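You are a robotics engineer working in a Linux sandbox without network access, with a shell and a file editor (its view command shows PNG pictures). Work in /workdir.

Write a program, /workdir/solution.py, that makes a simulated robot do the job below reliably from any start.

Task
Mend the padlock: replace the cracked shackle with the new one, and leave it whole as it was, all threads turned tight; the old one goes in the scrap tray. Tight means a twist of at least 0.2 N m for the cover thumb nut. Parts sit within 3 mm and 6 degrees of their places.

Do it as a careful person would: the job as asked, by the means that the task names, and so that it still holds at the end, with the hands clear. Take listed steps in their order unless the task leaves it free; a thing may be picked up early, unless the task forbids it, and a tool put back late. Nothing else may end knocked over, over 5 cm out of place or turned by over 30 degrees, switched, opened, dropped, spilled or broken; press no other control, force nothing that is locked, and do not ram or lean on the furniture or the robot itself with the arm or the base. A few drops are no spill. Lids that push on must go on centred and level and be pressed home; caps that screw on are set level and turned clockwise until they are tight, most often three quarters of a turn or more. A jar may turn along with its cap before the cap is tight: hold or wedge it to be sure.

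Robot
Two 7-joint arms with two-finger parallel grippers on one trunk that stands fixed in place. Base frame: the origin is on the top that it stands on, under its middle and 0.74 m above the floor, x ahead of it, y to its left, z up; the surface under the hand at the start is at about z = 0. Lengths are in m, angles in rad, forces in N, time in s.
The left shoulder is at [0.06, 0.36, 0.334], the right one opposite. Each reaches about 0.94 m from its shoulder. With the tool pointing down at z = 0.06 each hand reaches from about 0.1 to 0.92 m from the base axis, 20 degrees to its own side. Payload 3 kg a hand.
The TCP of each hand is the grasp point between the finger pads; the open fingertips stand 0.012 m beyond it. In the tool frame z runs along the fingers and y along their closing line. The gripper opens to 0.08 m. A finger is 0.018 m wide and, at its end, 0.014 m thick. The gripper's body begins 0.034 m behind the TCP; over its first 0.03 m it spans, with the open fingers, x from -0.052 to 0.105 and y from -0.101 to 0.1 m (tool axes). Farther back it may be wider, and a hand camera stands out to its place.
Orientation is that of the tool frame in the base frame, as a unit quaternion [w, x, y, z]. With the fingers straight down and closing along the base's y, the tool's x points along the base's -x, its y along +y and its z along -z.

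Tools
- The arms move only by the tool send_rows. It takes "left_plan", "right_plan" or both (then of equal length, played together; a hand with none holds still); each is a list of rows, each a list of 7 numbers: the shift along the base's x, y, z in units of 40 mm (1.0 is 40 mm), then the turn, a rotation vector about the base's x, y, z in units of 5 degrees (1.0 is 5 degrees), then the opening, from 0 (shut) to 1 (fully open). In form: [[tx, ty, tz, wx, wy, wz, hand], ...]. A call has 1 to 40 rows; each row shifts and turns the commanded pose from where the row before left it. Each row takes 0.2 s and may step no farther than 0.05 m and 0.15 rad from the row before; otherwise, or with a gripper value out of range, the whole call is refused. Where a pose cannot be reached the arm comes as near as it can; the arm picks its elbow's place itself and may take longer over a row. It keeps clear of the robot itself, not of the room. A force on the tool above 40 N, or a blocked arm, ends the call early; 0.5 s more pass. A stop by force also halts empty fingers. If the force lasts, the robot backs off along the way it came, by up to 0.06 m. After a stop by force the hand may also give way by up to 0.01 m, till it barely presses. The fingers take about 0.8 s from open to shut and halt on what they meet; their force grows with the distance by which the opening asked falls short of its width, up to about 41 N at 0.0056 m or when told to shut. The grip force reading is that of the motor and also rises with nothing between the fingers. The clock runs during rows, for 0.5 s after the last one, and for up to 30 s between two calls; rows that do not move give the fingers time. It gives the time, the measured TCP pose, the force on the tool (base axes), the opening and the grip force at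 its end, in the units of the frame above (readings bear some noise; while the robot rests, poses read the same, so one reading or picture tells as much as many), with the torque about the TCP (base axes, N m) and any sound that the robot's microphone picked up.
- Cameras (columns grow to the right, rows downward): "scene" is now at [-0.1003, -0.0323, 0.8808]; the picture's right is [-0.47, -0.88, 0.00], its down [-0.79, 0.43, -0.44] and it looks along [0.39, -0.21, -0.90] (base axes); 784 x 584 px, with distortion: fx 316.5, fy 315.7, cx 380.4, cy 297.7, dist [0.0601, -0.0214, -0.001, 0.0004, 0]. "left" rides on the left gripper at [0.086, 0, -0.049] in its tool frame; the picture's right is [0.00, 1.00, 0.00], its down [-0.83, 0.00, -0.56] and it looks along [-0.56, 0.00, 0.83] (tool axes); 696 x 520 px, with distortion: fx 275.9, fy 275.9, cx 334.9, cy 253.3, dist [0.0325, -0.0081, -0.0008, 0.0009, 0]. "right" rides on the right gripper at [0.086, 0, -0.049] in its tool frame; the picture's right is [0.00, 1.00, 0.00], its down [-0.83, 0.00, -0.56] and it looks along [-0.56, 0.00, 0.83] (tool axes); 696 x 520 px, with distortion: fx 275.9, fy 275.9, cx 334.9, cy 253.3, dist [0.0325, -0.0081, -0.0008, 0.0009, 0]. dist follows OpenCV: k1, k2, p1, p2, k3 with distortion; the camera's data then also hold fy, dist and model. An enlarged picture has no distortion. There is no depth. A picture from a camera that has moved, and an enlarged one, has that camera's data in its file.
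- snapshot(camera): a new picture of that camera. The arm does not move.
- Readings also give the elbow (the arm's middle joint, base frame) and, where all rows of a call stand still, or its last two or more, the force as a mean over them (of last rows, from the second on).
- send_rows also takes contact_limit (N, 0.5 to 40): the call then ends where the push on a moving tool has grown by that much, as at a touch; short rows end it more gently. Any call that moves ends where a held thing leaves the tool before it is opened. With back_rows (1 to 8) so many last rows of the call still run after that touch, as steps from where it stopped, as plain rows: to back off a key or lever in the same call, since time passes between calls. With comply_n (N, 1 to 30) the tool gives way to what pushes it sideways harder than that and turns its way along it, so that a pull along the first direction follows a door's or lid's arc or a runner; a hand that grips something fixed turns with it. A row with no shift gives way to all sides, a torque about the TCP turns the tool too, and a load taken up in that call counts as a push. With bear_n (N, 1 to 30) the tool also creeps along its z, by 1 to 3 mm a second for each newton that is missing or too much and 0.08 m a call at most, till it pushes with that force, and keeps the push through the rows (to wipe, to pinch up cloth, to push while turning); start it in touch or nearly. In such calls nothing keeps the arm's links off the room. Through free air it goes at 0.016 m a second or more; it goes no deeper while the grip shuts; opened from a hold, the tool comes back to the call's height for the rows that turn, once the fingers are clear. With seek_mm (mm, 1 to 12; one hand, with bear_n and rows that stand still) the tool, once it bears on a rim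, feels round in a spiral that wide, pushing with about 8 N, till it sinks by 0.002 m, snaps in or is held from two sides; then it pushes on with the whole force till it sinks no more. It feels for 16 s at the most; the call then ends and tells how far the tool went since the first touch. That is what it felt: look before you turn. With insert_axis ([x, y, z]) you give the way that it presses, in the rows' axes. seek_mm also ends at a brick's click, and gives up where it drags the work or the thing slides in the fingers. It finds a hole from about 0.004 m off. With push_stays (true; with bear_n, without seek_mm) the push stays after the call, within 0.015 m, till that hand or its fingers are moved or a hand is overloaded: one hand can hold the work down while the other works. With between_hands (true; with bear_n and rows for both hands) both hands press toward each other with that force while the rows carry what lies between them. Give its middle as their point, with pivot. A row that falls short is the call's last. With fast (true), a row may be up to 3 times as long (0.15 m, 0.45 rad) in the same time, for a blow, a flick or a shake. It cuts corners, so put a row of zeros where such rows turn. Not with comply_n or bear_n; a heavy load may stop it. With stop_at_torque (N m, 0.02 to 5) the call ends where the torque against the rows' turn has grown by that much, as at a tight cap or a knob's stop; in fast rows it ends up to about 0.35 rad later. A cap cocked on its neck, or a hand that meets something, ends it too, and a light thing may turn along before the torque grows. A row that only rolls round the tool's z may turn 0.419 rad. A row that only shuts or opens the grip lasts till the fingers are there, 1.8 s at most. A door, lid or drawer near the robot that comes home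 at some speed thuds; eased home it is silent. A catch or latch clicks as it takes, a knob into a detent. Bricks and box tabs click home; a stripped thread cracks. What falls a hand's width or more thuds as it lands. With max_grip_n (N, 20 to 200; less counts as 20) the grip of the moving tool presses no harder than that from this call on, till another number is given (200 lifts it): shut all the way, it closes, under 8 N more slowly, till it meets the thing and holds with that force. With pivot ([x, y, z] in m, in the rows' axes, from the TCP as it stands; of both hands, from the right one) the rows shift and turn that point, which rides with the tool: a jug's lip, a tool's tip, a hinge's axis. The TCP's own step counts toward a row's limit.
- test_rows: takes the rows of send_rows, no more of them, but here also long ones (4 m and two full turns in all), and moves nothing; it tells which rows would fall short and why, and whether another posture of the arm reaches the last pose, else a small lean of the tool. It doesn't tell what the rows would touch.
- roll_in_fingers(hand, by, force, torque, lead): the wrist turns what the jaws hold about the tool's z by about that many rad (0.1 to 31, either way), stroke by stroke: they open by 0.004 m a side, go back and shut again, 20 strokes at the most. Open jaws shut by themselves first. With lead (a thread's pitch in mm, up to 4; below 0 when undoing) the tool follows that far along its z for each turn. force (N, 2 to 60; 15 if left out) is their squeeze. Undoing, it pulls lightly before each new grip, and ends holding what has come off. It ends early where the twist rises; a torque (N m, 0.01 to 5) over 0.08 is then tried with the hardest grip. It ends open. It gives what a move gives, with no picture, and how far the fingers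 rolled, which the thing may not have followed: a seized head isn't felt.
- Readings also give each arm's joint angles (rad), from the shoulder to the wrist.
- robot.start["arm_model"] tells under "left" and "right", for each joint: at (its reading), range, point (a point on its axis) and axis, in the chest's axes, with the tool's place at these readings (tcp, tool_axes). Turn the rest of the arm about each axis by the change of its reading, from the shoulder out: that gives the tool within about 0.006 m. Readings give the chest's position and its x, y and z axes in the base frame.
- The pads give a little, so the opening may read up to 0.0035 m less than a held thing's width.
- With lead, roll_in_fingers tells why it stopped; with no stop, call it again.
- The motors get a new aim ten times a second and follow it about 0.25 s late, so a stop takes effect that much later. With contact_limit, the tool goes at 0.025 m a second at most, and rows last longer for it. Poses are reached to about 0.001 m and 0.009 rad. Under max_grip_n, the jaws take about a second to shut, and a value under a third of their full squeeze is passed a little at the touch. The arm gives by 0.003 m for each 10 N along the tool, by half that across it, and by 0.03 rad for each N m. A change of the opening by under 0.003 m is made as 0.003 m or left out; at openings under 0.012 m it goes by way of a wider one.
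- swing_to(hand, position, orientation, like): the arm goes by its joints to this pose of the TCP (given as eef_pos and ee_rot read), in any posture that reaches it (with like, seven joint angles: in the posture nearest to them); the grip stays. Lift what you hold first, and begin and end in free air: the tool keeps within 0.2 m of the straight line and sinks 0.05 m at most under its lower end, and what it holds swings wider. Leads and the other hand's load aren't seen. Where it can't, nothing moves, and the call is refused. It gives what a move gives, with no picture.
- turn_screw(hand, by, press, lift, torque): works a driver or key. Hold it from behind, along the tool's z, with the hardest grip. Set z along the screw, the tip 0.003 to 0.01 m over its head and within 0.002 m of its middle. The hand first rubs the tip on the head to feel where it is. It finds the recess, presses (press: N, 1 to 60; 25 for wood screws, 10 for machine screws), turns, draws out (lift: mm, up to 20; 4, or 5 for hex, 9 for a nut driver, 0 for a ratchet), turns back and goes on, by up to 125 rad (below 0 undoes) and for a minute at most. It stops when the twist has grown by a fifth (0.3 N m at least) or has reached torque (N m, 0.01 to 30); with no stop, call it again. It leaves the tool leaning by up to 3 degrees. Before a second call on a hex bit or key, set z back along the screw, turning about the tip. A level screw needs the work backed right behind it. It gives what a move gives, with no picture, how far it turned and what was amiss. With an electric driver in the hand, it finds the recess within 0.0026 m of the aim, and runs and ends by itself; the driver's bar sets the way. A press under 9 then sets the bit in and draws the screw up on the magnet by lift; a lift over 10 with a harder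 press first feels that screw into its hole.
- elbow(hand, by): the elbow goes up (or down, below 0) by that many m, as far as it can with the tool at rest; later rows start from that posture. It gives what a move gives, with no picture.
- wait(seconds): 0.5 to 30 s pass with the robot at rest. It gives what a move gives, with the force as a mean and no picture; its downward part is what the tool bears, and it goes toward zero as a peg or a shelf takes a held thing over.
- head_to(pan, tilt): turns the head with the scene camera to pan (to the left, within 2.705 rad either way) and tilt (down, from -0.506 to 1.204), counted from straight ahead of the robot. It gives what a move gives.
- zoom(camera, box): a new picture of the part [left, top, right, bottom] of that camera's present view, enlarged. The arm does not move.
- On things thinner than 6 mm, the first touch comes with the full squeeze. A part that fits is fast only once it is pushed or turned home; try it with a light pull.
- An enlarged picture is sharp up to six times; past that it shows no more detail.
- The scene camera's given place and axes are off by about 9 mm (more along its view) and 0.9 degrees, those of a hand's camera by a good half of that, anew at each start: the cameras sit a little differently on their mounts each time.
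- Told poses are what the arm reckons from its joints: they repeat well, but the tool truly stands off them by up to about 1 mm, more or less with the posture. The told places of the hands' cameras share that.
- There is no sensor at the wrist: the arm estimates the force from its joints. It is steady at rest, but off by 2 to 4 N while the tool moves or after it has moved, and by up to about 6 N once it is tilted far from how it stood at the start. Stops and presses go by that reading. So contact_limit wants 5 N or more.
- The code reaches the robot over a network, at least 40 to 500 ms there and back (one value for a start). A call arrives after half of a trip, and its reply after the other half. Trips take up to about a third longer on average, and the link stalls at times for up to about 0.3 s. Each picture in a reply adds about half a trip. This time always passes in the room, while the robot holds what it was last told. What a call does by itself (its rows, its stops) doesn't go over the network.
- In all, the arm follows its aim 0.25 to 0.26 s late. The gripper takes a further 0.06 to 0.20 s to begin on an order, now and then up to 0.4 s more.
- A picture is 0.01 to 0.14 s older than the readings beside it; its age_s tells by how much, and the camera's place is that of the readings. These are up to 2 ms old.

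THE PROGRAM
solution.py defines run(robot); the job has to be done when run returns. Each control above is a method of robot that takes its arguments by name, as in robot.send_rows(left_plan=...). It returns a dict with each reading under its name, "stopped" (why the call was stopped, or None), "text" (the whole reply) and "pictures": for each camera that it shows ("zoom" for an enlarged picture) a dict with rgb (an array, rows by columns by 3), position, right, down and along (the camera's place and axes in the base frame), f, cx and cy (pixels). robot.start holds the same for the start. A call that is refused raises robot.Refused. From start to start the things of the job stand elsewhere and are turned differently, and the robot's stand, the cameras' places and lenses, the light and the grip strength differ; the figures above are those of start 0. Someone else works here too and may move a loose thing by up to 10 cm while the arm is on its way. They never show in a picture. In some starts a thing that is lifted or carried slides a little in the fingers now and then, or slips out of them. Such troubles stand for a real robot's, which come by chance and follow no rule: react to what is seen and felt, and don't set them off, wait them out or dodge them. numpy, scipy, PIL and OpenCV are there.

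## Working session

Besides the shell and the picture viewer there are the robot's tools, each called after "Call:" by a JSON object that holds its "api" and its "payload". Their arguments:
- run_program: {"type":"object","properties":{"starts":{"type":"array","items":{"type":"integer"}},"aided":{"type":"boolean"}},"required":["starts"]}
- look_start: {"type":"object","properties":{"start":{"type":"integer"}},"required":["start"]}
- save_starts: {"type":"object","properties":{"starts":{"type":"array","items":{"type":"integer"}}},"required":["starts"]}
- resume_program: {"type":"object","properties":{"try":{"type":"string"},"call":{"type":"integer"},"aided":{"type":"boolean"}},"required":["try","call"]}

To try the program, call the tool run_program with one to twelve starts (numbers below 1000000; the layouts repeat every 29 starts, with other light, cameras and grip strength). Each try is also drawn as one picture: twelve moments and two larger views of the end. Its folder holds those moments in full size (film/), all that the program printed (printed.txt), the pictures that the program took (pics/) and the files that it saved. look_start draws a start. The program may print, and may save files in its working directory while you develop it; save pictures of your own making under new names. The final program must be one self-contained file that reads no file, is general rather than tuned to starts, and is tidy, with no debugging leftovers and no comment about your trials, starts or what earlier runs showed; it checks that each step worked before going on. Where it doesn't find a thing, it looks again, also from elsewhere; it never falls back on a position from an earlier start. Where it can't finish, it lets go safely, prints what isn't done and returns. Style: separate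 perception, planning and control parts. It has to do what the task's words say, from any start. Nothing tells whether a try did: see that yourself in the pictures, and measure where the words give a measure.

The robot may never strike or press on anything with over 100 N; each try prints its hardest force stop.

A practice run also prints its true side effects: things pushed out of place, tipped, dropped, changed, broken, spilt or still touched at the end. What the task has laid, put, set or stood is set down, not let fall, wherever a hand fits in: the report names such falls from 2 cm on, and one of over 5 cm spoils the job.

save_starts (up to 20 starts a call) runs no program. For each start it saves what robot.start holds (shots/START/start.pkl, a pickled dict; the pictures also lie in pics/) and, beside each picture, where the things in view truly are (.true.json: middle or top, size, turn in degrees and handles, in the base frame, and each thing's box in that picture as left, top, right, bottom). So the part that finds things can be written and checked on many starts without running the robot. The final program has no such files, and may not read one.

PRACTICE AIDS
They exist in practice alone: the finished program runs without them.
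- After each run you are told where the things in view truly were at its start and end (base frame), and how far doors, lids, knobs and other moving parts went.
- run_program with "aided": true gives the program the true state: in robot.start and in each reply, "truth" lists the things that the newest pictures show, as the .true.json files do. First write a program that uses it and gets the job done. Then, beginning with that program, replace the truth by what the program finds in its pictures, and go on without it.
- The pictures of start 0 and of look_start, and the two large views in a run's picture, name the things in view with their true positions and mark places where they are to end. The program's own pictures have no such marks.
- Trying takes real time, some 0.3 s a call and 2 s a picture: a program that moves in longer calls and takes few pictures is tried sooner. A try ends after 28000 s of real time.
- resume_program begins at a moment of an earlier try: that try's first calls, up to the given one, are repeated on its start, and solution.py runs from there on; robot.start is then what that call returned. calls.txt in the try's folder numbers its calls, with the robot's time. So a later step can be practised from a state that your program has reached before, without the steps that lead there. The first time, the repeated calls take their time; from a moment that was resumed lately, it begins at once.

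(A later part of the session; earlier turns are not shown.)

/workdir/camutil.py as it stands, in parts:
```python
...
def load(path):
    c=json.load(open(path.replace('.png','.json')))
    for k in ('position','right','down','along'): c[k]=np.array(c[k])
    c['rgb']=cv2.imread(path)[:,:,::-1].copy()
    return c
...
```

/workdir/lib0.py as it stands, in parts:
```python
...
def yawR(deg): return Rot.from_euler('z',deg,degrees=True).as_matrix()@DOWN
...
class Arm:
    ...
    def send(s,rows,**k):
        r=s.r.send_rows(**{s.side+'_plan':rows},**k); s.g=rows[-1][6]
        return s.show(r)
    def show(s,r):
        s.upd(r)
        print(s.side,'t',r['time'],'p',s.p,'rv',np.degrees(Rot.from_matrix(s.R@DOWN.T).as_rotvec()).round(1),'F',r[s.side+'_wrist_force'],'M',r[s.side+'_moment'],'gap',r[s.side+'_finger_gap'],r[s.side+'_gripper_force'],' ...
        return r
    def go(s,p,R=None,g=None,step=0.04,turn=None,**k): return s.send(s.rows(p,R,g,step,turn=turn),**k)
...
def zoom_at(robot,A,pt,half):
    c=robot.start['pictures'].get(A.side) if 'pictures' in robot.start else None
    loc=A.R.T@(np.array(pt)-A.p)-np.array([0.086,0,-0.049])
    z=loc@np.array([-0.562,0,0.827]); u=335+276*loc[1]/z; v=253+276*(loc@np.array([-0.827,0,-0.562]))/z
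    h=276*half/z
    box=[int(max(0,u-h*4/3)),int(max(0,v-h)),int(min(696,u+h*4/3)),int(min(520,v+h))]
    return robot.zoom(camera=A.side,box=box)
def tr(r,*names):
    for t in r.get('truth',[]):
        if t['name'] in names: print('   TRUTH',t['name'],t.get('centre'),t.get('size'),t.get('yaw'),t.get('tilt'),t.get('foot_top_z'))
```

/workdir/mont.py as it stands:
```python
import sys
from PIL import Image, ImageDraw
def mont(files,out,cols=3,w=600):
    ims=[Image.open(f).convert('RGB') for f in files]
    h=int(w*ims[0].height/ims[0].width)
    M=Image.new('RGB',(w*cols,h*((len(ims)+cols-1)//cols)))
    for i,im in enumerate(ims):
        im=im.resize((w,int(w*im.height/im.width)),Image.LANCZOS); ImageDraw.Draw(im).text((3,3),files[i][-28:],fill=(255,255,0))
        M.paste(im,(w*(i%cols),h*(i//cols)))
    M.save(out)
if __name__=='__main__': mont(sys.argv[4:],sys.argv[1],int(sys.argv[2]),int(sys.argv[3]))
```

Call:
{"api": "resume_program", "payload": {"try": "010_start1", "call": 76, "aided": true}}

```text
start 1: the program ran to its end; ended at 332 s after 29 calls; force stops 0; side effects: none; picture: runs/012_start1/film.png
truly, at the start (base frame, m): new shackle middle [0.14, 0.111, 0.02], turned 31.0 degrees; padlock cover middle [0.158, -0.03, 0.031], turned -90.0 degrees; cover thumb nut middle [0.147, -0.03, 0.042], turned -90.0 degrees; cracked shackle middle [0.183, -0.03, 0.021], turned -90.0 degrees; mend scrap top [0.178, -0.202, 0.015], turned -90.0 degrees; padlock leaflet middle [0.437, -0.081, 0.133], turned -86.0 degrees
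truly, at the end (base frame, m): new shackle middle [0.141, 0.111, 0.02], turned 31.0 degrees; padlock cover middle [0.158, -0.03, 0.031], turned -90.0 degrees; cover thumb nut middle [0.147, -0.03, 0.047], turned -110.0 degrees; cracked shackle middle [0.178, -0.202, 0.02], turned -90.0 degrees; mend scrap top [0.178, -0.202, 0.015], turned -90.0 degrees; padlock case middle [0.158, -0.03, 0.028], turned -90.0 degrees; padlock repair board middle [0.18, -0.03, 0.01], turned -90.0 degrees; scrap tray middle [0.178, -0.202, 0.023], turned -90.0 degrees; padlock leaflet middle [0.437, -0.081, 0.133], turned -86.0 degrees
 0.1471 -0.0312  0.0662] rv [ -0.1  -0.3 -89.8] F [-2.7, -0.5, 0.4] M [0.16, -0.22, -0.05] gap 0.0251 27.8 q [1.014, 0.209, 0.283, 2.705, -0.25, 0.239, -0.037] None []
left t 310.9 p [ 0.1472 -0.0294  0.0627] rv [ -0.1  -0.1 -89.8] F [-1.6, -0.3, -0.3] M [0.13, -0.16, 0.0] gap 0.0251 27.1 q [1.021, 0.22, 0.272, 2.707, -0.262, 0.227, -0.026] None []
   TRUTH cover thumb nut [0.147, -0.029, 0.054] [0.026, 0.026, 0.013] -125.0 0 [0.047, 0.06]
   TRUTH padlock case [0.158, -0.03, 0.028] [0.074, 0.054, 0.033] -90.0 0 [0.011, 0.044]
left t 313.3 p [ 0.147  -0.0299  0.0563] rv [ -0.1  -0.1 -89.8] F [-1.1, -0.8, -0.1] M [0.23, -0.01, -0.01] gap 0.0251 27.6 q [1.035, 0.243, 0.251, 2.7, -0.288, 0.211, -0.009] stopped in row 8 (left hand): the force on the tool changed by as much as was asked; the commanded pose now lies on the row's line, as far along as the tool got ["stopped in row 8 (left hand): the force on the tool changed by as much as was asked; the commanded pose now lies on the row's line, as far along as the tool got"]
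   TRUTH cover thumb nut [0.147, -0.029, 0.047] [0.026, 0.026, 0.013] -125.0 0 [0.041, 0.054]
   TRUTH padlock case [0.158, -0.029, 0.028] [0.074, 0.054, 0.033] -90.0 0 [0.011, 0.044]
left t 332.0 p [ 0.147  -0.0305  0.0552] rv [ 0.000e+00 -1.000e-01  1.058e+02] F [-0.4, -0.5, 1.0] M [0.22, -0.08, -0.11] gap 0.0393 0.2 q [0.314, 0.419, 0.848, 2.627, -0.958, 0.386, -2.398] None ['fingers rolled: 6.004', 'strokes: 3']
time: 332.0
left_eef_pos: [0.147, -0.0305, 0.0552]
left_ee_rot: [-0.001, 0.798, -0.603, 0.0]
left_wrist_force: [-0.4, -0.5, 1.0]
left_mean force: [-0.4, -0.4, 0.99]
left_moment: [0.22, -0.08, -0.11]
left_finger_gap: 0.0393
left_gripper_force: 0.2
left_joint angles: [0.314, 0.419, 0.848, 2.627, -0.958, 0.386, -2.398]
left_elbow: [0.2111, 0.2459, 0.601]
right_eef_pos: [0.4607, -0.4802, 0.3195]
right_ee_rot: [0.0, 0.0, 1.0, 0.001]
right_wrist_force: [1.5, -1.2, 1.5]
right_mean force: [1.44, -1.16, 1.51]
right_moment: [0.13, 0.15, -0.05]
right_finger_gap: 0.08
right_gripper_force: 0.1
right_joint angles: [-0.119, -0.382, -0.164, 2.501, -0.07, 1.019, -0.236]
right_elbow: [0.016, -0.368, 0.6581]
chest position: [-0.0001, 0.0, 0.3341]
chest axes: [[1.0, 0.0, 0.0], [0.0, 1.0, 0.0], [0.0, 0.0, 1.0]]
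head pan, tilt: [0.0, 1.201]
fingers rolled: 6.004
strokes: 3
   TRUTH cover thumb nut [0.147, -0.03, 0.047] [0.026, 0.026, 0.013] -110.0 0 [0.04, 0.053]
   TRUTH padlock case [0.158, -0.03, 0.028] [0.074, 0.054, 0.033] -90.0 0 [0.011, 0.044]
```

```bash
cd /workdir; head -32 runs/012_start1/printed.txt | sed -e 's/ q \[[^]]*\]//' -e 's/; the commanded.*//' | cut -c1-220; tail -12 runs/012_start1/calls.txt
```

```text
left t 279.7 p [ 0.2004 -0.0004  0.0996] rv [ -0.1  -0.  -90.2] F [-0.5, -0.6, 0.4] M [0.05, -0.08, -0.1] gap 0.0799 0.0 None []
left t 282.7 p [0.2356 0.0464 0.0602] rv [-0.1 -0.1  0.2] F [-2.4, 1.0, 1.8] M [0.02, -0.27, -0.07] gap 0.0719 0.1 None []
left t 283.5 p [0.2345 0.0461 0.0345] rv [0.1 0.1 0. ] F [-1.0, -0.2, 0.8] M [0.14, 0.06, 0.0] gap 0.0719 0.0 None []
left t 284.9 p [0.2351 0.0463 0.0253] rv [0.1 0.1 0. ] F [-0.6, -0.1, 1.2] M [0.16, 0.07, 0.02] gap 0.0719 0.1 None []
left t 286.3 p [0.2351 0.0462 0.0253] rv [0. 0. 0.] F [-1.1, -0.5, 1.4] M [0.17, 0.1, -0.02] gap 0.0555 51.4 None []
left t 287.9 p [0.235  0.0465 0.0653] rv [ 0.1  0.  -0.1] F [-1.7, 0.0, -1.2] M [0.1, -0.09, -0.06] gap 0.0555 51.0 None []
   TRUTH padlock cover [0.235, 0.047, 0.055] [0.076, 0.056, 0.008] 0.0 0 [0.051, 0.059]
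   TRUTH padlock case [0.158, -0.03, 0.028] [0.074, 0.054, 0.033] -90.0 0 [0.011, 0.044]
left t 291.2 p [ 0.1599 -0.0309  0.0667] rv [ -0.  -0. -90.] F [-0.8, -0.5, -0.4] M [0.27, -0.02, -0.16] gap 0.0555 50.8 None []
left t 292.0 p [ 0.1586 -0.0296  0.061 ] rv [  0.    0.  -89.9] F [-0.1, 0.4, -0.4] M [0.07, -0.03, 0.02] gap 0.0555 51.2 None []
   TRUTH padlock cover [0.158, -0.029, 0.051] [0.076, 0.056, 0.008] -90.0 0 [0.047, 0.055]
   TRUTH padlock case [0.158, -0.03, 0.028] [0.074, 0.054, 0.033] -90.0 0 [0.011, 0.044]
left t 295.5 p [ 0.1587 -0.03    0.0414] rv [  0.    0.  -89.9] F [-0.9, -0.3, -0.9] M [0.14, 0.07, 0.05] gap 0.0555 51.2 stopped in row 13 (left hand): the force on the tool changed by as much as was asked
   TRUTH padlock cover [0.159, -0.03, 0.031] [0.076, 0.056, 0.008] -90.0 0 [0.027, 0.035]
   TRUTH padlock case [0.158, -0.03, 0.028] [0.074, 0.054, 0.033] -90.0 0 [0.011, 0.044]
left t 297.0 p [ 0.1587 -0.0304  0.0412] rv [  0.1  -0.1 -89.9] F [-1.3, -0.6, 5.8] M [0.15, -0.09, 0.1] gap 0.0555 50.9 None []
   TRUTH padlock cover [0.159, -0.03, 0.031] [0.076, 0.056, 0.008] -90.0 0 [0.027, 0.035]
   TRUTH padlock case [0.158, -0.03, 0.028] [0.074, 0.054, 0.033] -90.0 0 [0.011, 0.044]
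left t 298.7 p [ 0.1589 -0.0303  0.0414] rv [  0.    0.  -89.9] F [-1.4, -0.2, 1.9] M [0.02, -0.15, 0.1] gap 0.0677 0.0 None []
left t 300.4 p [ 0.159  -0.0307  0.1086] rv [  0.    0.  -89.8] F [-0.9, 0.0, 0.1] M [0.05, 0.13, -0.17] gap 0.0677 0.2 None []
   TRUTH padlock cover [0.159, -0.03, 0.031] [0.076, 0.056, 0.008] -90.0 0 [0.027, 0.035]
   TRUTH cover thumb nut [0.15, -0.111, 0.018] [0.026, 0.026, 0.013] -125.0 0 [0.011, 0.024]
   TRUTH padlock case [0.158, -0.03, 0.028] [0.074, 0.054, 0.033] -90.0 0 [0.011, 0.044]
left t 301.9 p [ 0.1498 -0.1117  0.0596] rv [  0.1   0.1 -89.8] F [-1.9, 0.2, 0.9] M [0.09, -0.04, -0.05] gap 0.0436 0.0 None []
left t 302.8 p [ 0.1498 -0.1117  0.0347] rv [  0.1   0.1 -90.4] F [-0.2, 0.1, 0.3] M [0.06, 0.09, 0.04] gap 0.0436 0.0 None []
left t 304.7 p [ 0.1504 -0.1118  0.0267] rv [ -0.   -0.  -90.4] F [-0.3, 0.2, 0.9] M [-0.01, 0.03, 0.04] gap 0.0436 0.1 None []
left t 306.7 p [ 0.1503 -0.1118  0.0265] rv [ -0.   -0.  -90.4] F [-0.4, 0.3, 0.9] M [-0.03, 0.02, 0.04] gap 0.0251 27.4 None []
left t 308.5 p [ 0.1498 -0.111   0.0664] rv [  0.1   0.1 -90.4] F [-0.9, 0.5, -0.1] M [0.13, 0.05, -0.22] gap 0.0251 27.4 None []
left t 310.1 p [ 0.1471 -0.0312  0.0662] rv [ -0.1  -0.3 -89.8] F [-2.7, -0.5, 0.4] M [0.16, -0.22, -0.05] gap 0.0251 27.8 None []
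left t 310.9 p [ 0.1472 -0.0294  0.0627] rv [ -0.1  -0.1 -89.8] F [-1.6, -0.3, -0.3] M [0.13, -0.16, 0.0] gap 0.0251 27.1 None []
   TRUTH cover thumb nut [0.147, -0.029, 0.054] [0.026, 0.026, 0.013] -125.0 0 [0.047, 0.06]
   TRUTH padlock case [0.158, -0.03, 0.028] [0.074, 0.054, 0.033] -90.0 0 [0.011, 0.044]
94 301.9 s send_rows
95 302.8 s send_rows
96 304.7 s send_rows
97 306.7 s send_rows
98 308.5 s send_rows
99 310.1 s send_rows
100 310.9 s send_rows
101 311.1 s zoom
102 313.3 s send_rows
103 313.4 s zoom
104 332.0 s roll_in_fingers
105 332.1 s zoom
```

```bash
cd /workdir; cat > /tmp/e1.py <<'EOF'
def run(robot):
    L=Arm(robot,'left'); L.g=0.49
    for i in range(5):
        r=L.show(robot.roll_in_fingers(hand='left',by=30,lead=1.0,force=20,torque=0.35))
        tr(zoom_at(robot,L,L.p-[0,0,0.012],0.03),'cover thumb nut','padlock case','padlock repair board')
        if r['stopped']: break
    print([k for k in r if k not in('text',)])
EOF
cat lib0.py /tmp/e1.py > solution.py
```

```text
(no output)
```

Call:
{"api": "resume_program", "payload": {"try": "012_start1", "call": 104, "aided": true}}

```text
start 1: the program ran to its end; ended at 662 s after 10 calls; force stops 0; side effects: none; picture: runs/013_start1/film.png
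truly, at the start (base frame, m): new shackle middle [0.14, 0.111, 0.02], turned 31.0 degrees; padlock cover middle [0.158, -0.03, 0.031], turned -90.0 degrees; cover thumb nut middle [0.147, -0.03, 0.042], turned -90.0 degrees; cracked shackle middle [0.183, -0.03, 0.021], turned -90.0 degrees; mend scrap top [0.178, -0.202, 0.015], turned -90.0 degrees; padlock leaflet middle [0.437, -0.081, 0.133], turned -86.0 degrees
truly, at the end (base frame, m): new shackle middle [0.143, 0.112, 0.02], turned 32.0 degrees; padlock cover middle [0.161, -0.03, 0.031], turned -89.0 degrees; cover thumb nut middle [0.15, -0.029, 0.042], turned -139.0 degrees; cracked shackle middle [0.181, -0.201, 0.02], turned -90.0 degrees; mend scrap top [0.181, -0.201, 0.015], turned -90.0 degrees; padlock case middle [0.161, -0.029, 0.028], turned -91.0 degrees; padlock repair board middle [0.183, -0.029, 0.01], turned -90.0 degrees; scrap tray middle [0.181, -0.201, 0.023], turned -90.0 degrees; padlock leaflet middle [0.437, -0.081, 0.133], turned -86.0 degrees
4]
   TRUTH padlock repair board [0.18, -0.03, 0.01] [0.48, 0.2, 0.02] -90.0 0 [0.0, 0.02]
left t 457.3 p [ 0.1478 -0.0297  0.0479] rv [ 0.  -0.8 45.2] F [-1.9, 0.7, -1.3] M [0.04, -0.13, -0.08] gap 0.0394 0.1 q [0.112, 0.604, 1.019, 2.585, -1.223, 0.555, -3.286] None ['fingers rolled: 15.708', 'strokes: 6']
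   TRUTH cover thumb nut [0.147, -0.03, 0.042] [0.026, 0.026, 0.013] -137.0 0 [0.035, 0.048]
   TRUTH padlock case [0.158, -0.03, 0.028] [0.074, 0.054, 0.033] -91.0 0 [0.011, 0.044]
   TRUTH padlock repair board [0.18, -0.03, 0.01] [0.48, 0.2, 0.02] -90.0 0 [0.0, 0.02]
left t 523.5 p [ 0.1502 -0.0301  0.0505] rv [ 0.2 -1.1 45. ] F [-0.6, -0.6, 1.1] M [0.14, 0.01, -0.12] gap 0.0604 0.1 q [0.089, 0.609, 1.042, 2.583, -1.216, 0.574, -3.299] None ['fingers rolled: 12.566', 'strokes: 5']
   TRUTH cover thumb nut [0.15, -0.03, 0.042] [0.026, 0.026, 0.013] -138.0 0 [0.035, 0.048]
   TRUTH padlock case [0.161, -0.03, 0.028] [0.074, 0.054, 0.033] -91.0 0 [0.011, 0.044]
   TRUTH padlock repair board [0.183, -0.029, 0.01] [0.48, 0.2, 0.02] -90.0 0 [0.0, 0.02]
left t 591.6 p [ 0.1509 -0.028   0.0515] rv [ 0.4 -0.9 44.6] F [-1.1, 1.4, 0.7] M [-0.04, 0.03, -0.13] gap 0.0394 0.1 q [0.079, 0.606, 1.049, 2.59, -1.215, 0.574, -3.313] None ['fingers rolled: 15.708', 'strokes: 6']
   TRUTH cover thumb nut [0.15, -0.029, 0.042] [0.026, 0.026, 0.013] -138.0 0 [0.035, 0.048]
   TRUTH padlock case [0.161, -0.029, 0.028] [0.074, 0.054, 0.033] -91.0 0 [0.011, 0.044]
   TRUTH padlock repair board [0.183, -0.029, 0.01] [0.48, 0.2, 0.02] -90.0 0 [0.0, 0.02]
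left t 661.5 p [ 0.1502 -0.0292  0.0538] rv [ 0.6 -1.1 44.6] F [0.2, -0.3, -0.1] M [0.21, 0.16, -0.09] gap 0.0393 0.1 q [0.066, 0.614, 1.068, 2.587, -1.203, 0.593, -3.32] None ['fingers rolled: 15.708', 'strokes: 6']
   TRUTH cover thumb nut [0.15, -0.029, 0.042] [0.026, 0.026, 0.013] -139.0 0 [0.035, 0.048]
   TRUTH padlock case [0.161, -0.029, 0.028] [0.074, 0.054, 0.033] -91.0 0 [0.011, 0.044]
   TRUTH padlock repair board [0.183, -0.029, 0.01] [0.48, 0.2, 0.02] -90.0 0 [0.0, 0.02]
['stopped', 'time', 'left_eef_pos', 'left_ee_rot', 'left_wrist_force', 'left_mean force', 'left_moment', 'left_finger_gap', 'left_gripper_force', 'left_joint angles', 'left_elbow', 'right_eef_pos', 'right_ee_rot', 'right_wrist_force', 'right_mean force', 'right_moment', 'right_finger_gap', 'right_gripper_force', 'right_joint angles', 'right_elbow', 'chest position', 'chest axes', 'head pan, tilt', 'fingers rolled', 'strokes', 'truth', 'pictures']
```

```bash
cd /workdir; head -8 runs/013_start1/printed.txt | cut -c1-260; tail -11 runs/013_start1/calls.txt; python mont.py m.png 3 420 $(ls runs/013_start1/pics/*zoom.png | tail -5) runs/012_start1/pics/$(ls runs/012_start1/pics | grep zoom.png | tail -1)
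```

```text
left t 393.7 p [ 0.147  -0.0297  0.0508] rv [ 0.1 -0.8 45.5] F [-1.2, 0.5, 0.5] M [0.12, 0.06, -0.12] gap 0.0392 0.1 q [0.089, 0.609, 1.045, 2.588, -1.218, 0.571, -3.285] None ['fingers rolled: 16.755', 'strokes: 6']
   TRUTH cover thumb nut [0.147, -0.029, 0.044] [0.026, 0.026, 0.013] 8.0 0 [0.037, 0.05]
   TRUTH padlock case [0.158, -0.029, 0.028] [0.074, 0.054, 0.033] -90.0 0 [0.011, 0.044]
   TRUTH padlock repair board [0.18, -0.03, 0.01] [0.48, 0.2, 0.02] -90.0 0 [0.0, 0.02]
left t 457.3 p [ 0.1478 -0.0297  0.0479] rv [ 0.  -0.8 45.2] F [-1.9, 0.7, -1.3] M [0.04, -0.13, -0.08] gap 0.0394 0.1 q [0.112, 0.604, 1.019, 2.585, -1.223, 0.555, -3.286] None ['fingers rolled: 15.708', 'strokes: 6']
   TRUTH cover thumb nut [0.147, -0.03, 0.042] [0.026, 0.026, 0.013] -137.0 0 [0.035, 0.048]
   TRUTH padlock case [0.158, -0.03, 0.028] [0.074, 0.054, 0.033] -91.0 0 [0.011, 0.044]
   TRUTH padlock repair board [0.18, -0.03, 0.01] [0.48, 0.2, 0.02] -90.0 0 [0.0, 0.02]
104 332.0 s roll_in_fingers
105 393.7 s roll_in_fingers
106 393.8 s zoom
107 457.3 s roll_in_fingers
108 457.4 s zoom
109 523.5 s roll_in_fingers
110 523.5 s zoom
111 591.6 s roll_in_fingers
112 591.7 s zoom
113 661.5 s roll_in_fingers
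114 661.7 s zoom
```

View /workdir/m.png

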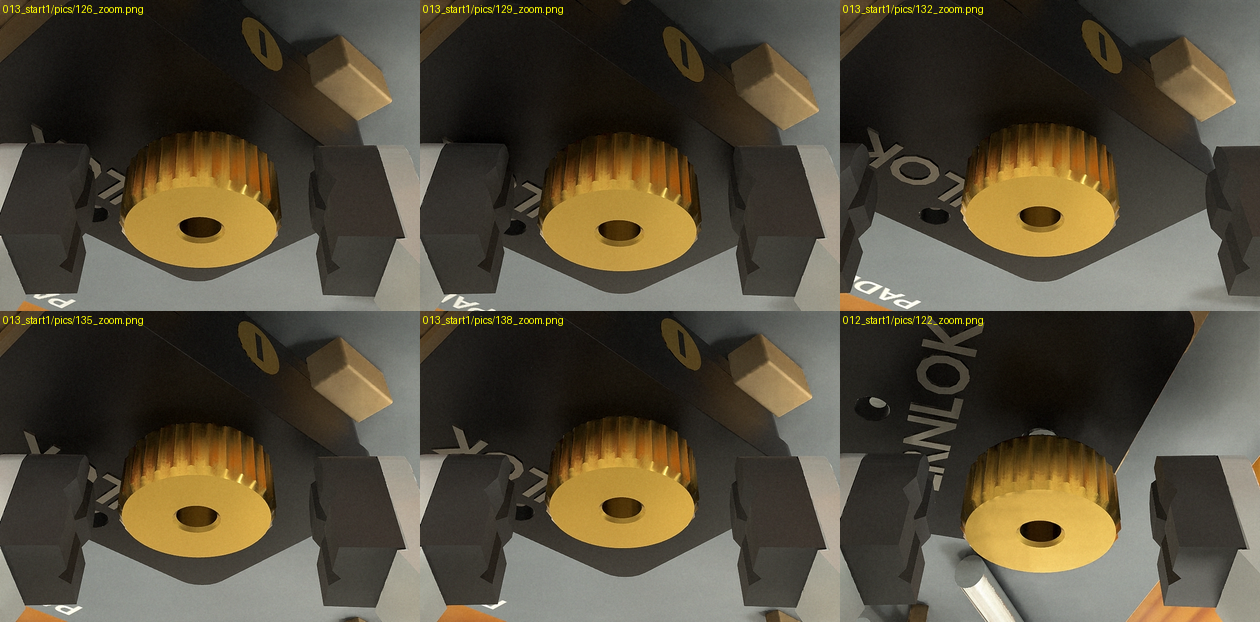

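```bash
cd /workdir; cat >> lib0.py <<'EOF'

import builtins
_LOG=open('log.txt','w')
def print(*a):
    builtins.print(*a,file=_LOG,flush=True)
EOF
cat > /tmp/e1.py <<'EOF'
def run(robot):
    L=Arm(robot,'left'); L.g=0.49
    print([(j['range']) for j in robot.start['arm_model']['left']['joints']] if 'arm_model' in robot.start else 'no model')
    def T():
        tr(robot.zoom(camera='left',box=[250,150,420,280]),'cover thumb nut','padlock case','padlock repair board')
    L.go([0.147,-0.0297,0.052],yawR(40))
    for i in range(6):
        L.send([[0,0,0,0,0,0,0]],max_grip_n=50)
        r=L.send([[0,0,-0.6/9/40,0,0,-23/5,0]]*9,stop_at_torque=0.2)
        T()
        if r['stopped']: break
        L.send([[0,0,0,0,0,0,0.47]])
        L.send([[0,0,0,0,0,23/5,0.47]]*9)
    for i in range(14):
        r=L.send([[0,0,0,0,0,-3/5,0]]+[[0,0,0,0,0,0,0]]*2)
        if i%2: T()
EOF
cat lib0.py /tmp/e1.py > solution.py; python - <<'EOF'
import pickle
s=pickle.load(open('/workdir/shots/1/start.pkl','rb'))
print(str(s['arm_model']['left'])[:1500])
EOF
```

```text
{'at': [0.45745, 0.09721, 0.06615, 1.88949, -0.00733, 1.15366, 0.52604], 'range': [[-2.86234, 2.86234], [-1.72788, 1.72788], [-2.86234, 2.86234], [0.10472, 3.03687], [-2.86234, 2.86234], [-0.57596, 3.12414], [-3.64774, 2.07694]], 'point': [[0.06, 0.36, 0.0], [0.06, 0.36, 0.0], [0.0875, 0.3465, 0.3145], [0.1586, 0.3054, 0.3066], [0.4915, 0.1127, 0.2269], [0.4915, 0.1127, 0.2269], [0.5677, 0.0685, 0.1201]], 'axis': [[0.0, 0.0, -1.0], [0.4416, 0.8972, 0.0], [-0.0871, 0.0429, -0.9953], [0.4997, 0.8662, -0.0064], [-0.7911, 0.4594, 0.4039], [0.5022, 0.8647, 0.0002], [-0.0013, 0.0005, 1.0]], 'slides': [False, False, False, False, False, False, False], 'tcp': [0.5679, 0.0684, 0.0201], 'tool_axes': [[-1.0, 0.0002, -0.0013], [0.0002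, 1.0, -0.0005], [0.0013, -0.0005, -1.0]]}
```

Call:
{"api": "resume_program", "payload": {"try": "013_start1", "call": 105, "aided": true}}

```text
start 1: the program crashed; ended at 394 s after 0 calls; force stops 0; side effects: none; picture: runs/014_start1/film.png
truly, at the start (base frame, m): new shackle middle [0.14, 0.111, 0.02], turned 31.0 degrees; padlock cover middle [0.158, -0.03, 0.031], turned -90.0 degrees; cover thumb nut middle [0.147, -0.03, 0.042], turned -90.0 degrees; cracked shackle middle [0.183, -0.03, 0.021], turned -90.0 degrees; mend scrap top [0.178, -0.202, 0.015], turned -90.0 degrees; padlock leaflet middle [0.437, -0.081, 0.133], turned -86.0 degrees
truly, at the end (base frame, m): new shackle middle [0.141, 0.111, 0.02], turned 31.0 degrees; padlock cover middle [0.158, -0.03, 0.031], turned -90.0 degrees; cover thumb nut middle [0.147, -0.029, 0.044], turned 8.0 degrees; cracked shackle middle [0.178, -0.202, 0.02], turned -90.0 degrees; mend scrap top [0.178, -0.202, 0.015], turned -90.0 degrees; padlock case middle [0.158, -0.029, 0.028], turned -90.0 degrees; padlock repair board middle [0.18, -0.03, 0.01], turned -90.0 degrees; scrap tray middle [0.178, -0.202, 0.023], turned -90.0 degrees; padlock leaflet middle [0.437, -0.081, 0.133], turned -86.0 degrees
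Traceback (most recent call last):
  File "solution.py", line 44, in run
    print([(j['range']) for j in robot.start['arm_model']['left']['joints']] if 'arm_model' in robot.start else 'no model')
                                 ~~~~~~~~~~~~~~~~~~~~~~~~~~~~~~~~^^^^^^^^^^
KeyError: 'joints'
```

```bash
cd /workdir; sed -i '/arm_model/d' /tmp/e1.py; cat lib0.py /tmp/e1.py > solution.py
```

```text
(no output)
```

Call:
{"api": "resume_program", "payload": {"try": "013_start1", "call": 105, "aided": true}}

```text
start 1: the program ran to its end; ended at 427 s after 35 calls; force stops 0; side effects: mend nut is still touched; picture: runs/015_start1/film.png
truly, at the start (base frame, m): new shackle middle [0.14, 0.111, 0.02], turned 31.0 degrees; padlock cover middle [0.158, -0.03, 0.031], turned -90.0 degrees; cover thumb nut middle [0.147, -0.03, 0.042], turned -90.0 degrees; cracked shackle middle [0.183, -0.03, 0.021], turned -90.0 degrees; mend scrap top [0.178, -0.202, 0.015], turned -90.0 degrees; padlock leaflet middle [0.437, -0.081, 0.133], turned -86.0 degrees
truly, at the end (base frame, m): new shackle middle [0.14, 0.111, 0.02], turned 31.0 degrees; padlock cover middle [0.158, -0.03, 0.031], turned -90.0 degrees; cover thumb nut middle [0.147, -0.03, 0.043], turned -67.0 degrees; cracked shackle middle [0.178, -0.201, 0.02], turned -90.0 degrees; mend scrap top [0.178, -0.202, 0.015], turned -90.0 degrees; padlock case middle [0.158, -0.03, 0.028], turned -90.0 degrees; padlock repair board middle [0.18, -0.03, 0.01], turned -90.0 degrees; scrap tray middle [0.178, -0.202, 0.023], turned -90.0 degrees; padlock leaflet middle [0.437, -0.081, 0.133], turned -86.0 degrees
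```

```bash
cd /workdir; cat > showlog.sh <<'EOF'
#!/bin/bash
sed -e 's/ q \[[^]]*\]//' -e 's/; the commanded.*//' -e 's/\[0.026, 0.026, 0.013\]//' -e 's/padlock //' $1/log.txt | cut -c1-${2:-200}
EOF
chmod +x showlog.sh; ./showlog.sh $(ls -d runs/* | tail -1)
```

```text
left t 394.5 p [ 0.1469 -0.0307  0.0526] rv [-0.1  0.2 39.9] F [-0.6, 0.4, -0.4] M [0.09, 0.13, 0.0] gap 0.0392 0.0 None []
left t 395.5 p [ 0.1468 -0.0305  0.0524] rv [ 0.   0.2 39.9] F [-1.7, 0.9, -0.2] M [0.08, 0.1, -0.08] gap 0.0249 51.1 None []
left t 397.0 p [ 0.1472 -0.0303  0.0522] rv [ 0.1  0.1 19.8] F [-2.0, -0.1, 0.8] M [0.07, -0.01, -0.09] gap 0.0249 50.9 None []
   TRUTH cover thumb nut [0.148, -0.03, 0.044]  -13.0 0 [0.037, 0.05]
   TRUTH case [0.159, -0.03, 0.028] [0.074, 0.054, 0.033] -90.0 0 [0.011, 0.044]
   TRUTH repair board [0.18, -0.03, 0.01] [0.48, 0.2, 0.02] -90.0 0 [0.0, 0.02]
left t 398.2 p [ 0.1472 -0.0303  0.0522] rv [ 0.1  0.1 19.8] F [-1.3, -0.4, -0.3] M [0.05, -0.06, -0.07] gap 0.038 0.1 None []
left t 400.6 p [ 0.147  -0.0303  0.0521] rv [-0.000e+00 -1.000e-01 -1.326e+02] F [-0.9, 1.0, 0.0] M [-0.02, -0.01, 0.05] gap 0.038 0.1 None []
left t 401.8 p [ 0.1472 -0.0304  0.0521] rv [-0.000e+00 -1.000e-01 -1.333e+02] F [0.0, 0.1, 0.3] M [0.04, 0.0, 0.04] gap 0.025 51.3 None []
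left t 404.1 p [ 0.1482 -0.0299  0.0517] rv [ 0.  -0.1 19.7] F [2.5, 0.6, -0.6] M [0.14, 0.08, -0.14] gap 0.025 51.4 None []
   TRUTH cover thumb nut [0.147, -0.03, 0.043]  140.0 0 [0.037, 0.05]
   TRUTH case [0.158, -0.03, 0.028] [0.074, 0.054, 0.033] -90.0 0 [0.011, 0.044]
   TRUTH repair board [0.18, -0.03, 0.01] [0.48, 0.2, 0.02] -90.0 0 [0.0, 0.02]
left t 405.4 p [ 0.1467 -0.0299  0.0517] rv [ 0.  -0.1 19.8] F [-0.5, 0.5, -0.2] M [0.1, -0.01, -0.05] gap 0.038 0.1 None []
left t 407.8 p [ 0.1475 -0.0302  0.0517] rv [-0.00e+00  1.00e-01 -1.33e+02] F [-0.6, 1.0, 0.7] M [0.01, -0.04, -0.09] gap 0.038 0.1 None []
left t 409.0 p [ 0.1475 -0.0301  0.0517] rv [-0.000e+00  1.000e-01 -1.331e+02] F [-1.4, 1.4, 0.8] M [-0.01, -0.01, -0.12] gap 0.0249 51.1 None []
left t 413.4 p [ 0.1471 -0.0302  0.0511] rv [-0.1  0.1 19.7] F [-0.5, -1.2, 1.0] M [0.35, -0.06, 0.0] gap 0.0249 51.1 stopped in row 9 (left hand): the torque grew by the amount asked
   TRUTH cover thumb nut [0.147, -0.03, 0.043]  -67.0 0 [0.036, 0.049]
   TRUTH case [0.158, -0.03, 0.028] [0.074, 0.054, 0.033] -90.0 0 [0.011, 0.044]
   TRUTH repair board [0.18, -0.03, 0.01] [0.48, 0.2, 0.02] -90.0 0 [0.0, 0.02]
left t 414.8 p [ 0.1471 -0.0302  0.0511] rv [-0.1  0.1 19.8] F [-0.5, -1.0, 0.7] M [0.34, -0.04, 0.02] gap 0.0249 51.2 None []
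left t 415.6 p [ 0.1471 -0.0302  0.0511] rv [-0.1  0.1 19.8] F [-0.5, -0.9, 0.9] M [0.34, -0.04, 0.03] gap 0.0249 50.9 None []
   TRUTH cover thumb nut [0.147, -0.03, 0.043]  -67.0 0 [0.036, 0.049]
   TRUTH case [0.158, -0.03, 0.028] [0.074, 0.054, 0.033] -90.0 0 [0.011, 0.044]
   TRUTH repair board [0.18, -0.03, 0.01] [0.48, 0.2, 0.02] -90.0 0 [0.0, 0.02]
left t 416.6 p [ 0.1471 -0.0302  0.0511] rv [-0.1  0.1 19.8] F [-0.6, -0.9, 1.0] M [0.34, -0.04, 0.03] gap 0.0249 51.2 None []
left t 417.4 p [ 0.1471 -0.0302  0.0511] rv [-0.1  0.1 19.8] F [-0.6, -1.2, 0.7] M [0.36, -0.06, 0.03] gap 0.0249 51.0 None []
   TRUTH cover thumb nut [0.147, -0.03, 0.043]  -67.0 0 [0.036, 0.049]
   TRUTH case [0.158, -0.03, 0.028] [0.074, 0.054, 0.033] -90.0 0 [0.011, 0.044]
   TRUTH repair board [0.18, -0.03, 0.01] [0.48, 0.2, 0.02] -90.0 0 [0.0, 0.02]
left t 418.4 p [ 0.1471 -0.0302  0.0511] rv [-0.1  0.1 19.8] F [-0.6, -1.0, 0.8] M [0.34, -0.05, 0.03] gap 0.0249 50.7 None []
left t 419.2 p [ 0.1471 -0.0302  0.0511] rv [-0.1  0.1 19.8] F [-0.6, -1.1, 0.6] M [0.36, -0.05, 0.03] gap 0.0249 50.7 None []
   TRUTH cover thumb nut [0.147, -0.03, 0.043]  -67.0 0 [0.036, 0.049]
   TRUTH case [0.158, -0.03, 0.028] [0.074, 0.054, 0.033] -90.0 0 [0.011, 0.044]
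   TRUTH repair board [0.18, -0.03, 0.01] [0.48, 0.2, 0.02] -90.0 0 [0.0, 0.02]
left t 420.2 p [ 0.1471 -0.0302  0.0511] rv [-0.1  0.1 19.8] F [-0.5, -1.2, 0.7] M [0.35, -0.04, 0.02] gap 0.0249 50.6 None []
left t 421.0 p [ 0.1471 -0.0302  0.0511] rv [-0.1  0.1 19.8] F [-0.6, -1.1, 0.8] M [0.34, -0.05, 0.03] gap 0.0249 51.2 None []
   TRUTH cover thumb nut [0.147, -0.03, 0.043]  -67.0 0 [0.036, 0.049]
   TRUTH case [0.158, -0.03, 0.028] [0.074, 0.054, 0.033] -90.0 0 [0.011, 0.044]
   TRUTH repair board [0.18, -0.03, 0.01] [0.48, 0.2, 0.02] -90.0 0 [0.0, 0.02]
left t 421.9 p [ 0.1471 -0.0302  0.0511] rv [-0.1  0.1 19.8] F [-0.8, -1.0, 1.0] M [0.35, -0.06, 0.02] gap 0.0249 50.7 None []
left t 422.8 p [ 0.1471 -0.0302  0.0511] rv [-0.1  0.1 19.8] F [-0.5, -1.1, 0.7] M [0.35, -0.04, 0.03] gap 0.0249 51.0 None []
   TRUTH cover thumb nut [0.147, -0.03, 0.043]  -67.0 0 [0.036, 0.049]
   TRUTH case [0.158, -0.03, 0.028] [0.074, 0.054, 0.033] -90.0 0 [0.011, 0.044]
   TRUTH repair board [0.18, -0.03, 0.01] [0.48, 0.2, 0.02] -90.0 0 [0.0, 0.02]
left t 423.7 p [ 0.1471 -0.0302  0.0511] rv [-0.1  0.1 19.8] F [-0.6, -1.1, 0.7] M [0.35, -0.04, 0.02] gap 0.0249 50.7 None []
left t 424.5 p [ 0.1471 -0.0302  0.0511] rv [-0.1  0.1 19.8] F [-0.6, -1.0, 0.7] M [0.34, -0.05, 0.02] gap 0.0249 51.4 None []
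   TRUTH cover thumb nut [0.147, -0.03, 0.043]  -67.0 0 [0.036, 0.049]
   TRUTH case [0.158, -0.03, 0.028] [0.074, 0.054, 0.033] -90.0 0 [0.011, 0.044]
   TRUTH repair board [0.18, -0.03, 0.01] [0.48, 0.2, 0.02] -90.0 0 [0.0, 0.02]
left t 425.5 p [ 0.1471 -0.0302  0.0511] rv [-0.1  0.1 19.8] F [-0.8, -0.8, 0.9] M [0.33, -0.06, 0.03] gap 0.0249 51.0 None []
left t 426.3 p [ 0.1471 -0.0302  0.0511] rv [-0.1  0.1 19.8] F [-0.6, -1.1, 0.6] M [0.35, -0.06, 0.03] gap 0.0249 50.6 None []
   TRUTH cover thumb nut [0.147, -0.03, 0.043]  -67.0 0 [0.036, 0.049]
   TRUTH case [0.158, -0.03, 0.028] [0.074, 0.054, 0.033] -90.0 0 [0.011, 0.044]
   TRUTH repair board [0.18, -0.03, 0.01] [0.48, 0.2, 0.02] -90.0 0 [0.0, 0.02]
```

```bash
cd /workdir; cat > /tmp/e1.py <<'EOF'
def run(robot):
    L=Arm(robot,'left'); L.g=0.49
    def T():
        tr(robot.zoom(camera='left',box=[250,150,420,280]),'cover thumb nut','padlock repair board')
    L.send([[0,0,0,0,0,23/5,0.47]]*13)
    L.go([0.147,-0.0297,0.052],yawR(-15))
    for i in range(6):
        L.send([[0,0,0,0,0,0,0]],max_grip_n=50)
        r=L.send([[0,0,-0.6/9/40,0,0,-23/5,0]]*9,stop_at_torque=0.2)
        T()
        if r['stopped']: break
        L.send([[0,0,0,0,0,0,0.47]])
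        L.send([[0,0,0,0,0,23/5,0.47]]*9)
    for i in range(14):
        r=L.send([[0,0,0,0,0,-3/5,0]]+[[0,0,0,0,0,0,0]]*2)
        if i%2: T()
EOF
cat lib0.py /tmp/e1.py > solution.py
```

```text
(no output)
```

Call:
{"api": "resume_program", "payload": {"try": "013_start1", "call": 105, "aided": true}}

```text
start 1: the program ran to its end; ended at 450 s after 46 calls; force stops 0; side effects: mend nut is still touched; picture: runs/016_start1/film.png
truly, at the start (base frame, m): new shackle middle [0.14, 0.111, 0.02], turned 31.0 degrees; padlock cover middle [0.158, -0.03, 0.031], turned -90.0 degrees; cover thumb nut middle [0.147, -0.03, 0.042], turned -90.0 degrees; cracked shackle middle [0.183, -0.03, 0.021], turned -90.0 degrees; mend scrap top [0.178, -0.202, 0.015], turned -90.0 degrees; padlock leaflet middle [0.437, -0.081, 0.133], turned -86.0 degrees
truly, at the end (base frame, m): new shackle middle [0.141, 0.111, 0.02], turned 31.0 degrees; padlock cover middle [0.159, -0.03, 0.031], turned -91.0 degrees; cover thumb nut middle [0.147, -0.03, 0.041], turned -154.0 degrees; cracked shackle middle [0.178, -0.202, 0.02], turned -90.0 degrees; mend scrap top [0.178, -0.202, 0.015], turned -90.0 degrees; padlock case middle [0.158, -0.03, 0.028], turned -91.0 degrees; padlock repair board middle [0.18, -0.03, 0.01], turned -90.0 degrees; scrap tray middle [0.178, -0.202, 0.023], turned -90.0 degrees; padlock leaflet middle [0.437, -0.081, 0.133], turned -86.0 degrees
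```

```bash
cd /workdir; ./showlog.sh $(ls -d runs/* | tail -1) | sed -e 's/\[0.48, 0.2, 0.02\]//' -e 's/None \[\]//'
```

```text
left t 396.9 p [ 0.1472 -0.0299  0.0509] rv [ -0.5  -0.5 -15.1] F [-0.8, -0.8, 0.3] M [0.18, -0.03, 0.01] gap 0.0392 0.1 
left t 397.7 p [ 0.1472 -0.0301  0.052 ] rv [  0.   -0.5 -15.4] F [-1.4, 0.1, 0.4] M [0.0, -0.08, -0.14] gap 0.0392 0.0 
left t 398.7 p [ 0.1463 -0.0297  0.0519] rv [  0.   -0.5 -15.4] F [-3.3, 0.5, 0.7] M [0.16, 0.01, -0.14] gap 0.0248 51.6 
left t 402.7 p [ 0.1472 -0.0298  0.0512] rv [1.000e-01 4.000e-01 1.373e+02] F [0.5, 1.4, 2.9] M [-0.01, 0.14, -0.09] gap 0.0248 50.7 
   TRUTH cover thumb nut [0.147, -0.029, 0.043]  160.0 0 [0.037, 0.05]
   TRUTH repair board [0.18, -0.03, 0.01]  -90.0 0 [0.0, 0.02]
left t 403.9 p [ 0.1471 -0.0299  0.0512] rv [  0.4   0.  137.5] F [0.1, 1.0, 1.5] M [0.0, 0.18, -0.09] gap 0.0377 0.1 
left t 406.4 p [ 0.1472 -0.0297  0.0515] rv [  0.    0.  -15.2] F [-0.8, 0.7, 0.8] M [0.08, 0.11, -0.1] gap 0.0377 0.1 
left t 407.6 p [ 0.1472 -0.0298  0.0514] rv [  0.    0.  -15.3] F [-1.0, 0.0, 0.9] M [0.08, 0.11, -0.1] gap 0.0249 50.1 
left t 410.4 p [ 0.1467 -0.0293  0.0506] rv [  0.4   0.  137.1] F [0.0, 3.6, 1.5] M [0.2, -0.09, -0.09] gap 0.0249 50.7 
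   TRUTH cover thumb nut [0.147, -0.029, 0.043]  -48.0 0 [0.036, 0.049]
   TRUTH repair board [0.18, -0.03, 0.01]  -90.0 0 [0.0, 0.02]
left t 411.6 p [ 0.1466 -0.0302  0.0506] rv [  0.4   0.  137.5] F [0.1, -0.6, 0.6] M [0.17, 0.03, -0.02] gap 0.038 0.0 
left t 414.0 p [ 0.1472 -0.0298  0.05  ] rv [  0.2  -0.3 -14.9] F [-0.7, -0.1, -0.9] M [0.05, 0.09, -0.12] gap 0.038 0.0 
left t 415.2 p [ 0.1471 -0.0298  0.05  ] rv [  0.1  -0.5 -15.4] F [-0.5, -0.6, -0.9] M [0.05, 0.14, -0.09] gap 0.0249 51.2 
left t 418.0 p [ 0.1466 -0.0294  0.0494] rv [1.000e-01 3.000e-01 1.372e+02] F [-0.3, 3.3, 2.4] M [0.19, 0.09, -0.1] gap 0.0249 51.4 
   TRUTH cover thumb nut [0.147, -0.029, 0.042]  105.0 0 [0.036, 0.049]
   TRUTH repair board [0.18, -0.03, 0.01]  -90.0 0 [0.0, 0.02]
left t 419.6 p [ 0.1466 -0.0294  0.0493] rv [1.000e-01 3.000e-01 1.371e+02] F [0.6, -0.2, 0.7] M [0.17, 0.13, 0.0] gap 0.038 0.1 
left t 422.0 p [ 0.1465 -0.0298  0.0493] rv [  0.3   0.1 -15.1] F [-1.0, -0.3, -0.1] M [0.24, 0.01, -0.15] gap 0.038 0.1 
left t 423.1 p [ 0.1467 -0.0297  0.0494] rv [  0.3   0.1 -15.3] F [-0.8, 0.0, 0.1] M [0.2, -0.04, -0.07] gap 0.0249 50.9 
left t 426.2 p [ 0.1471 -0.0298  0.0487] rv [  0.    0.  137.3] F [0.0, -1.1, 1.9] M [0.29, -0.03, -0.18] gap 0.0249 51.2 
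   TRUTH cover thumb nut [0.147, -0.029, 0.042]  -102.0 0 [0.035, 0.048]
   TRUTH repair board [0.18, -0.03, 0.01]  -90.0 0 [0.0, 0.02]
left t 427.4 p [ 0.1471 -0.0298  0.0486] rv [  0.    0.  137.3] F [-0.3, -0.3, 0.8] M [0.05, -0.07, -0.14] gap 0.038 0.1 
left t 429.8 p [ 0.1471 -0.0297  0.0492] rv [  0.2  -0.2 -14.8] F [0.5, -0.6, 2.3] M [0.13, 0.26, -0.17] gap 0.038 0.0 
left t 431.0 p [ 0.1471 -0.0298  0.0482] rv [  0.2  -0.2 -15.7] F [0.4, -0.8, 1.6] M [0.21, 0.13, -0.1] gap 0.025 51.4 
left t 432.1 p [ 0.1472 -0.03    0.0481] rv [  0.   -0.4 -45.1] F [-0.3, -0.8, 0.2] M [0.04, 0.03, 0.01] gap 0.0246 51.2 stopped in row 3 (left hand): the torque grew by the amount asked
   TRUTH cover thumb nut [0.147, -0.03, 0.042]  -121.0 0 [0.035, 0.048]
   TRUTH repair board [0.18, -0.03, 0.01]  -90.0 0 [0.0, 0.02]
left t 433.5 p [ 0.1472 -0.03    0.0481] rv [  0.1  -0.4 -48.1] F [-0.1, -0.4, 0.8] M [0.15, 0.04, -0.04] gap 0.0245 51.3 
left t 434.7 p [ 0.1472 -0.03    0.048 ] rv [  0.   -0.5 -51. ] F [0.1, 0.2, 2.0] M [0.08, -0.08, 0.08] gap 0.0245 51.1 
   TRUTH cover thumb nut [0.147, -0.03, 0.042]  -127.0 0 [0.035, 0.048]
   TRUTH repair board [0.18, -0.03, 0.01]  -90.0 0 [0.0, 0.02]
left t 436.0 p [ 0.1474 -0.0299  0.048 ] rv [  0.   -0.5 -53.7] F [0.5, 0.4, 2.9] M [0.17, -0.01, 0.03] gap 0.0245 50.5 
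left t 437.2 p [ 0.1474 -0.0298  0.048 ] rv [  0.   -0.5 -56.8] F [-0.6, 0.5, 2.9] M [-0.01, 0.17, 0.2] gap 0.0245 50.7 
   TRUTH cover thumb nut [0.147, -0.03, 0.042]  -132.0 0 [0.035, 0.048]
   TRUTH repair board [0.18, -0.03, 0.01]  -90.0 0 [0.0, 0.02]
left t 438.6 p [ 0.1473 -0.0297  0.048 ] rv [  0.   -0.5 -59.7] F [-0.9, 0.7, 2.0] M [0.01, 0.03, 0.18] gap 0.0245 51.0 
left t 439.8 p [ 0.1473 -0.0298  0.048 ] rv [ -0.1  -0.4 -63. ] F [-0.3, 0.2, 1.9] M [0.12, 0.15, 0.24] gap 0.0245 51.1 
   TRUTH cover thumb nut [0.147, -0.03, 0.042]  -138.0 0 [0.035, 0.048]
   TRUTH repair board [0.18, -0.03, 0.01]  -90.0 0 [0.0, 0.02]
left t 441.1 p [ 0.1474 -0.0298  0.048 ] rv [  0.   -0.2 -65.8] F [0.4, 0.0, 1.5] M [0.04, 0.13, 0.3] gap 0.0245 50.9 
left t 442.3 p [ 0.1474 -0.0299  0.048 ] rv [  0.   -0.2 -68.6] F [0.2, -0.2, 1.2] M [0.06, 0.14, 0.17] gap 0.0245 50.9 
   TRUTH cover thumb nut [0.147, -0.03, 0.042]  -142.0 0 [0.035, 0.048]
   TRUTH repair board [0.18, -0.03, 0.01]  -90.0 0 [0.0, 0.02]
left t 443.7 p [ 0.1474 -0.0299  0.048 ] rv [  0.   -0.2 -71.8] F [0.4, 0.4, 0.7] M [0.05, 0.17, 0.31] gap 0.0245 50.8 
left t 444.9 p [ 0.1474 -0.0299  0.048 ] rv [ -0.1  -0.5 -74.5] F [-0.2, 0.3, 0.8] M [0.01, 0.03, 0.4] gap 0.0246 51.2 
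   TRUTH cover thumb nut [0.147, -0.03, 0.041]  -147.0 0 [0.035, 0.048]
   TRUTH repair board [0.18, -0.03, 0.01]  -90.0 0 [0.0, 0.02]
left t 446.3 p [ 0.1474 -0.03    0.048 ] rv [ -0.1  -0.4 -77.2] F [-1.4, -0.6, 1.4] M [0.09, 0.11, 0.36] gap 0.0246 51.0 
left t 447.5 p [ 0.1475 -0.03    0.048 ] rv [ -0.2  -0.4 -80.4] F [-1.4, 0.2, 1.1] M [-0.02, 0.0, 0.41] gap 0.0246 51.6 
   TRUTH cover thumb nut [0.147, -0.03, 0.041]  -152.0 0 [0.035, 0.048]
   TRUTH repair board [0.18, -0.03, 0.01]  -90.0 0 [0.0, 0.02]
left t 448.8 p [ 0.1475 -0.0301  0.048 ] rv [  0.1  -0.1 -83.4] F [-1.9, 0.0, 1.0] M [0.23, -0.03, 0.43] gap 0.0248 50.6 
left t 450.0 p [ 0.1475 -0.0301  0.048 ] rv [  0.1  -0.1 -86.6] F [-1.3, 0.1, 1.0] M [0.09, 0.06, 0.25] gap 0.0248 50.7 
   TRUTH cover thumb nut [0.147, -0.03, 0.041]  -154.0 0 [0.035, 0.048]
   TRUTH repair board [0.18, -0.03, 0.01]  -90.0 0 [0.0, 0.02]
```

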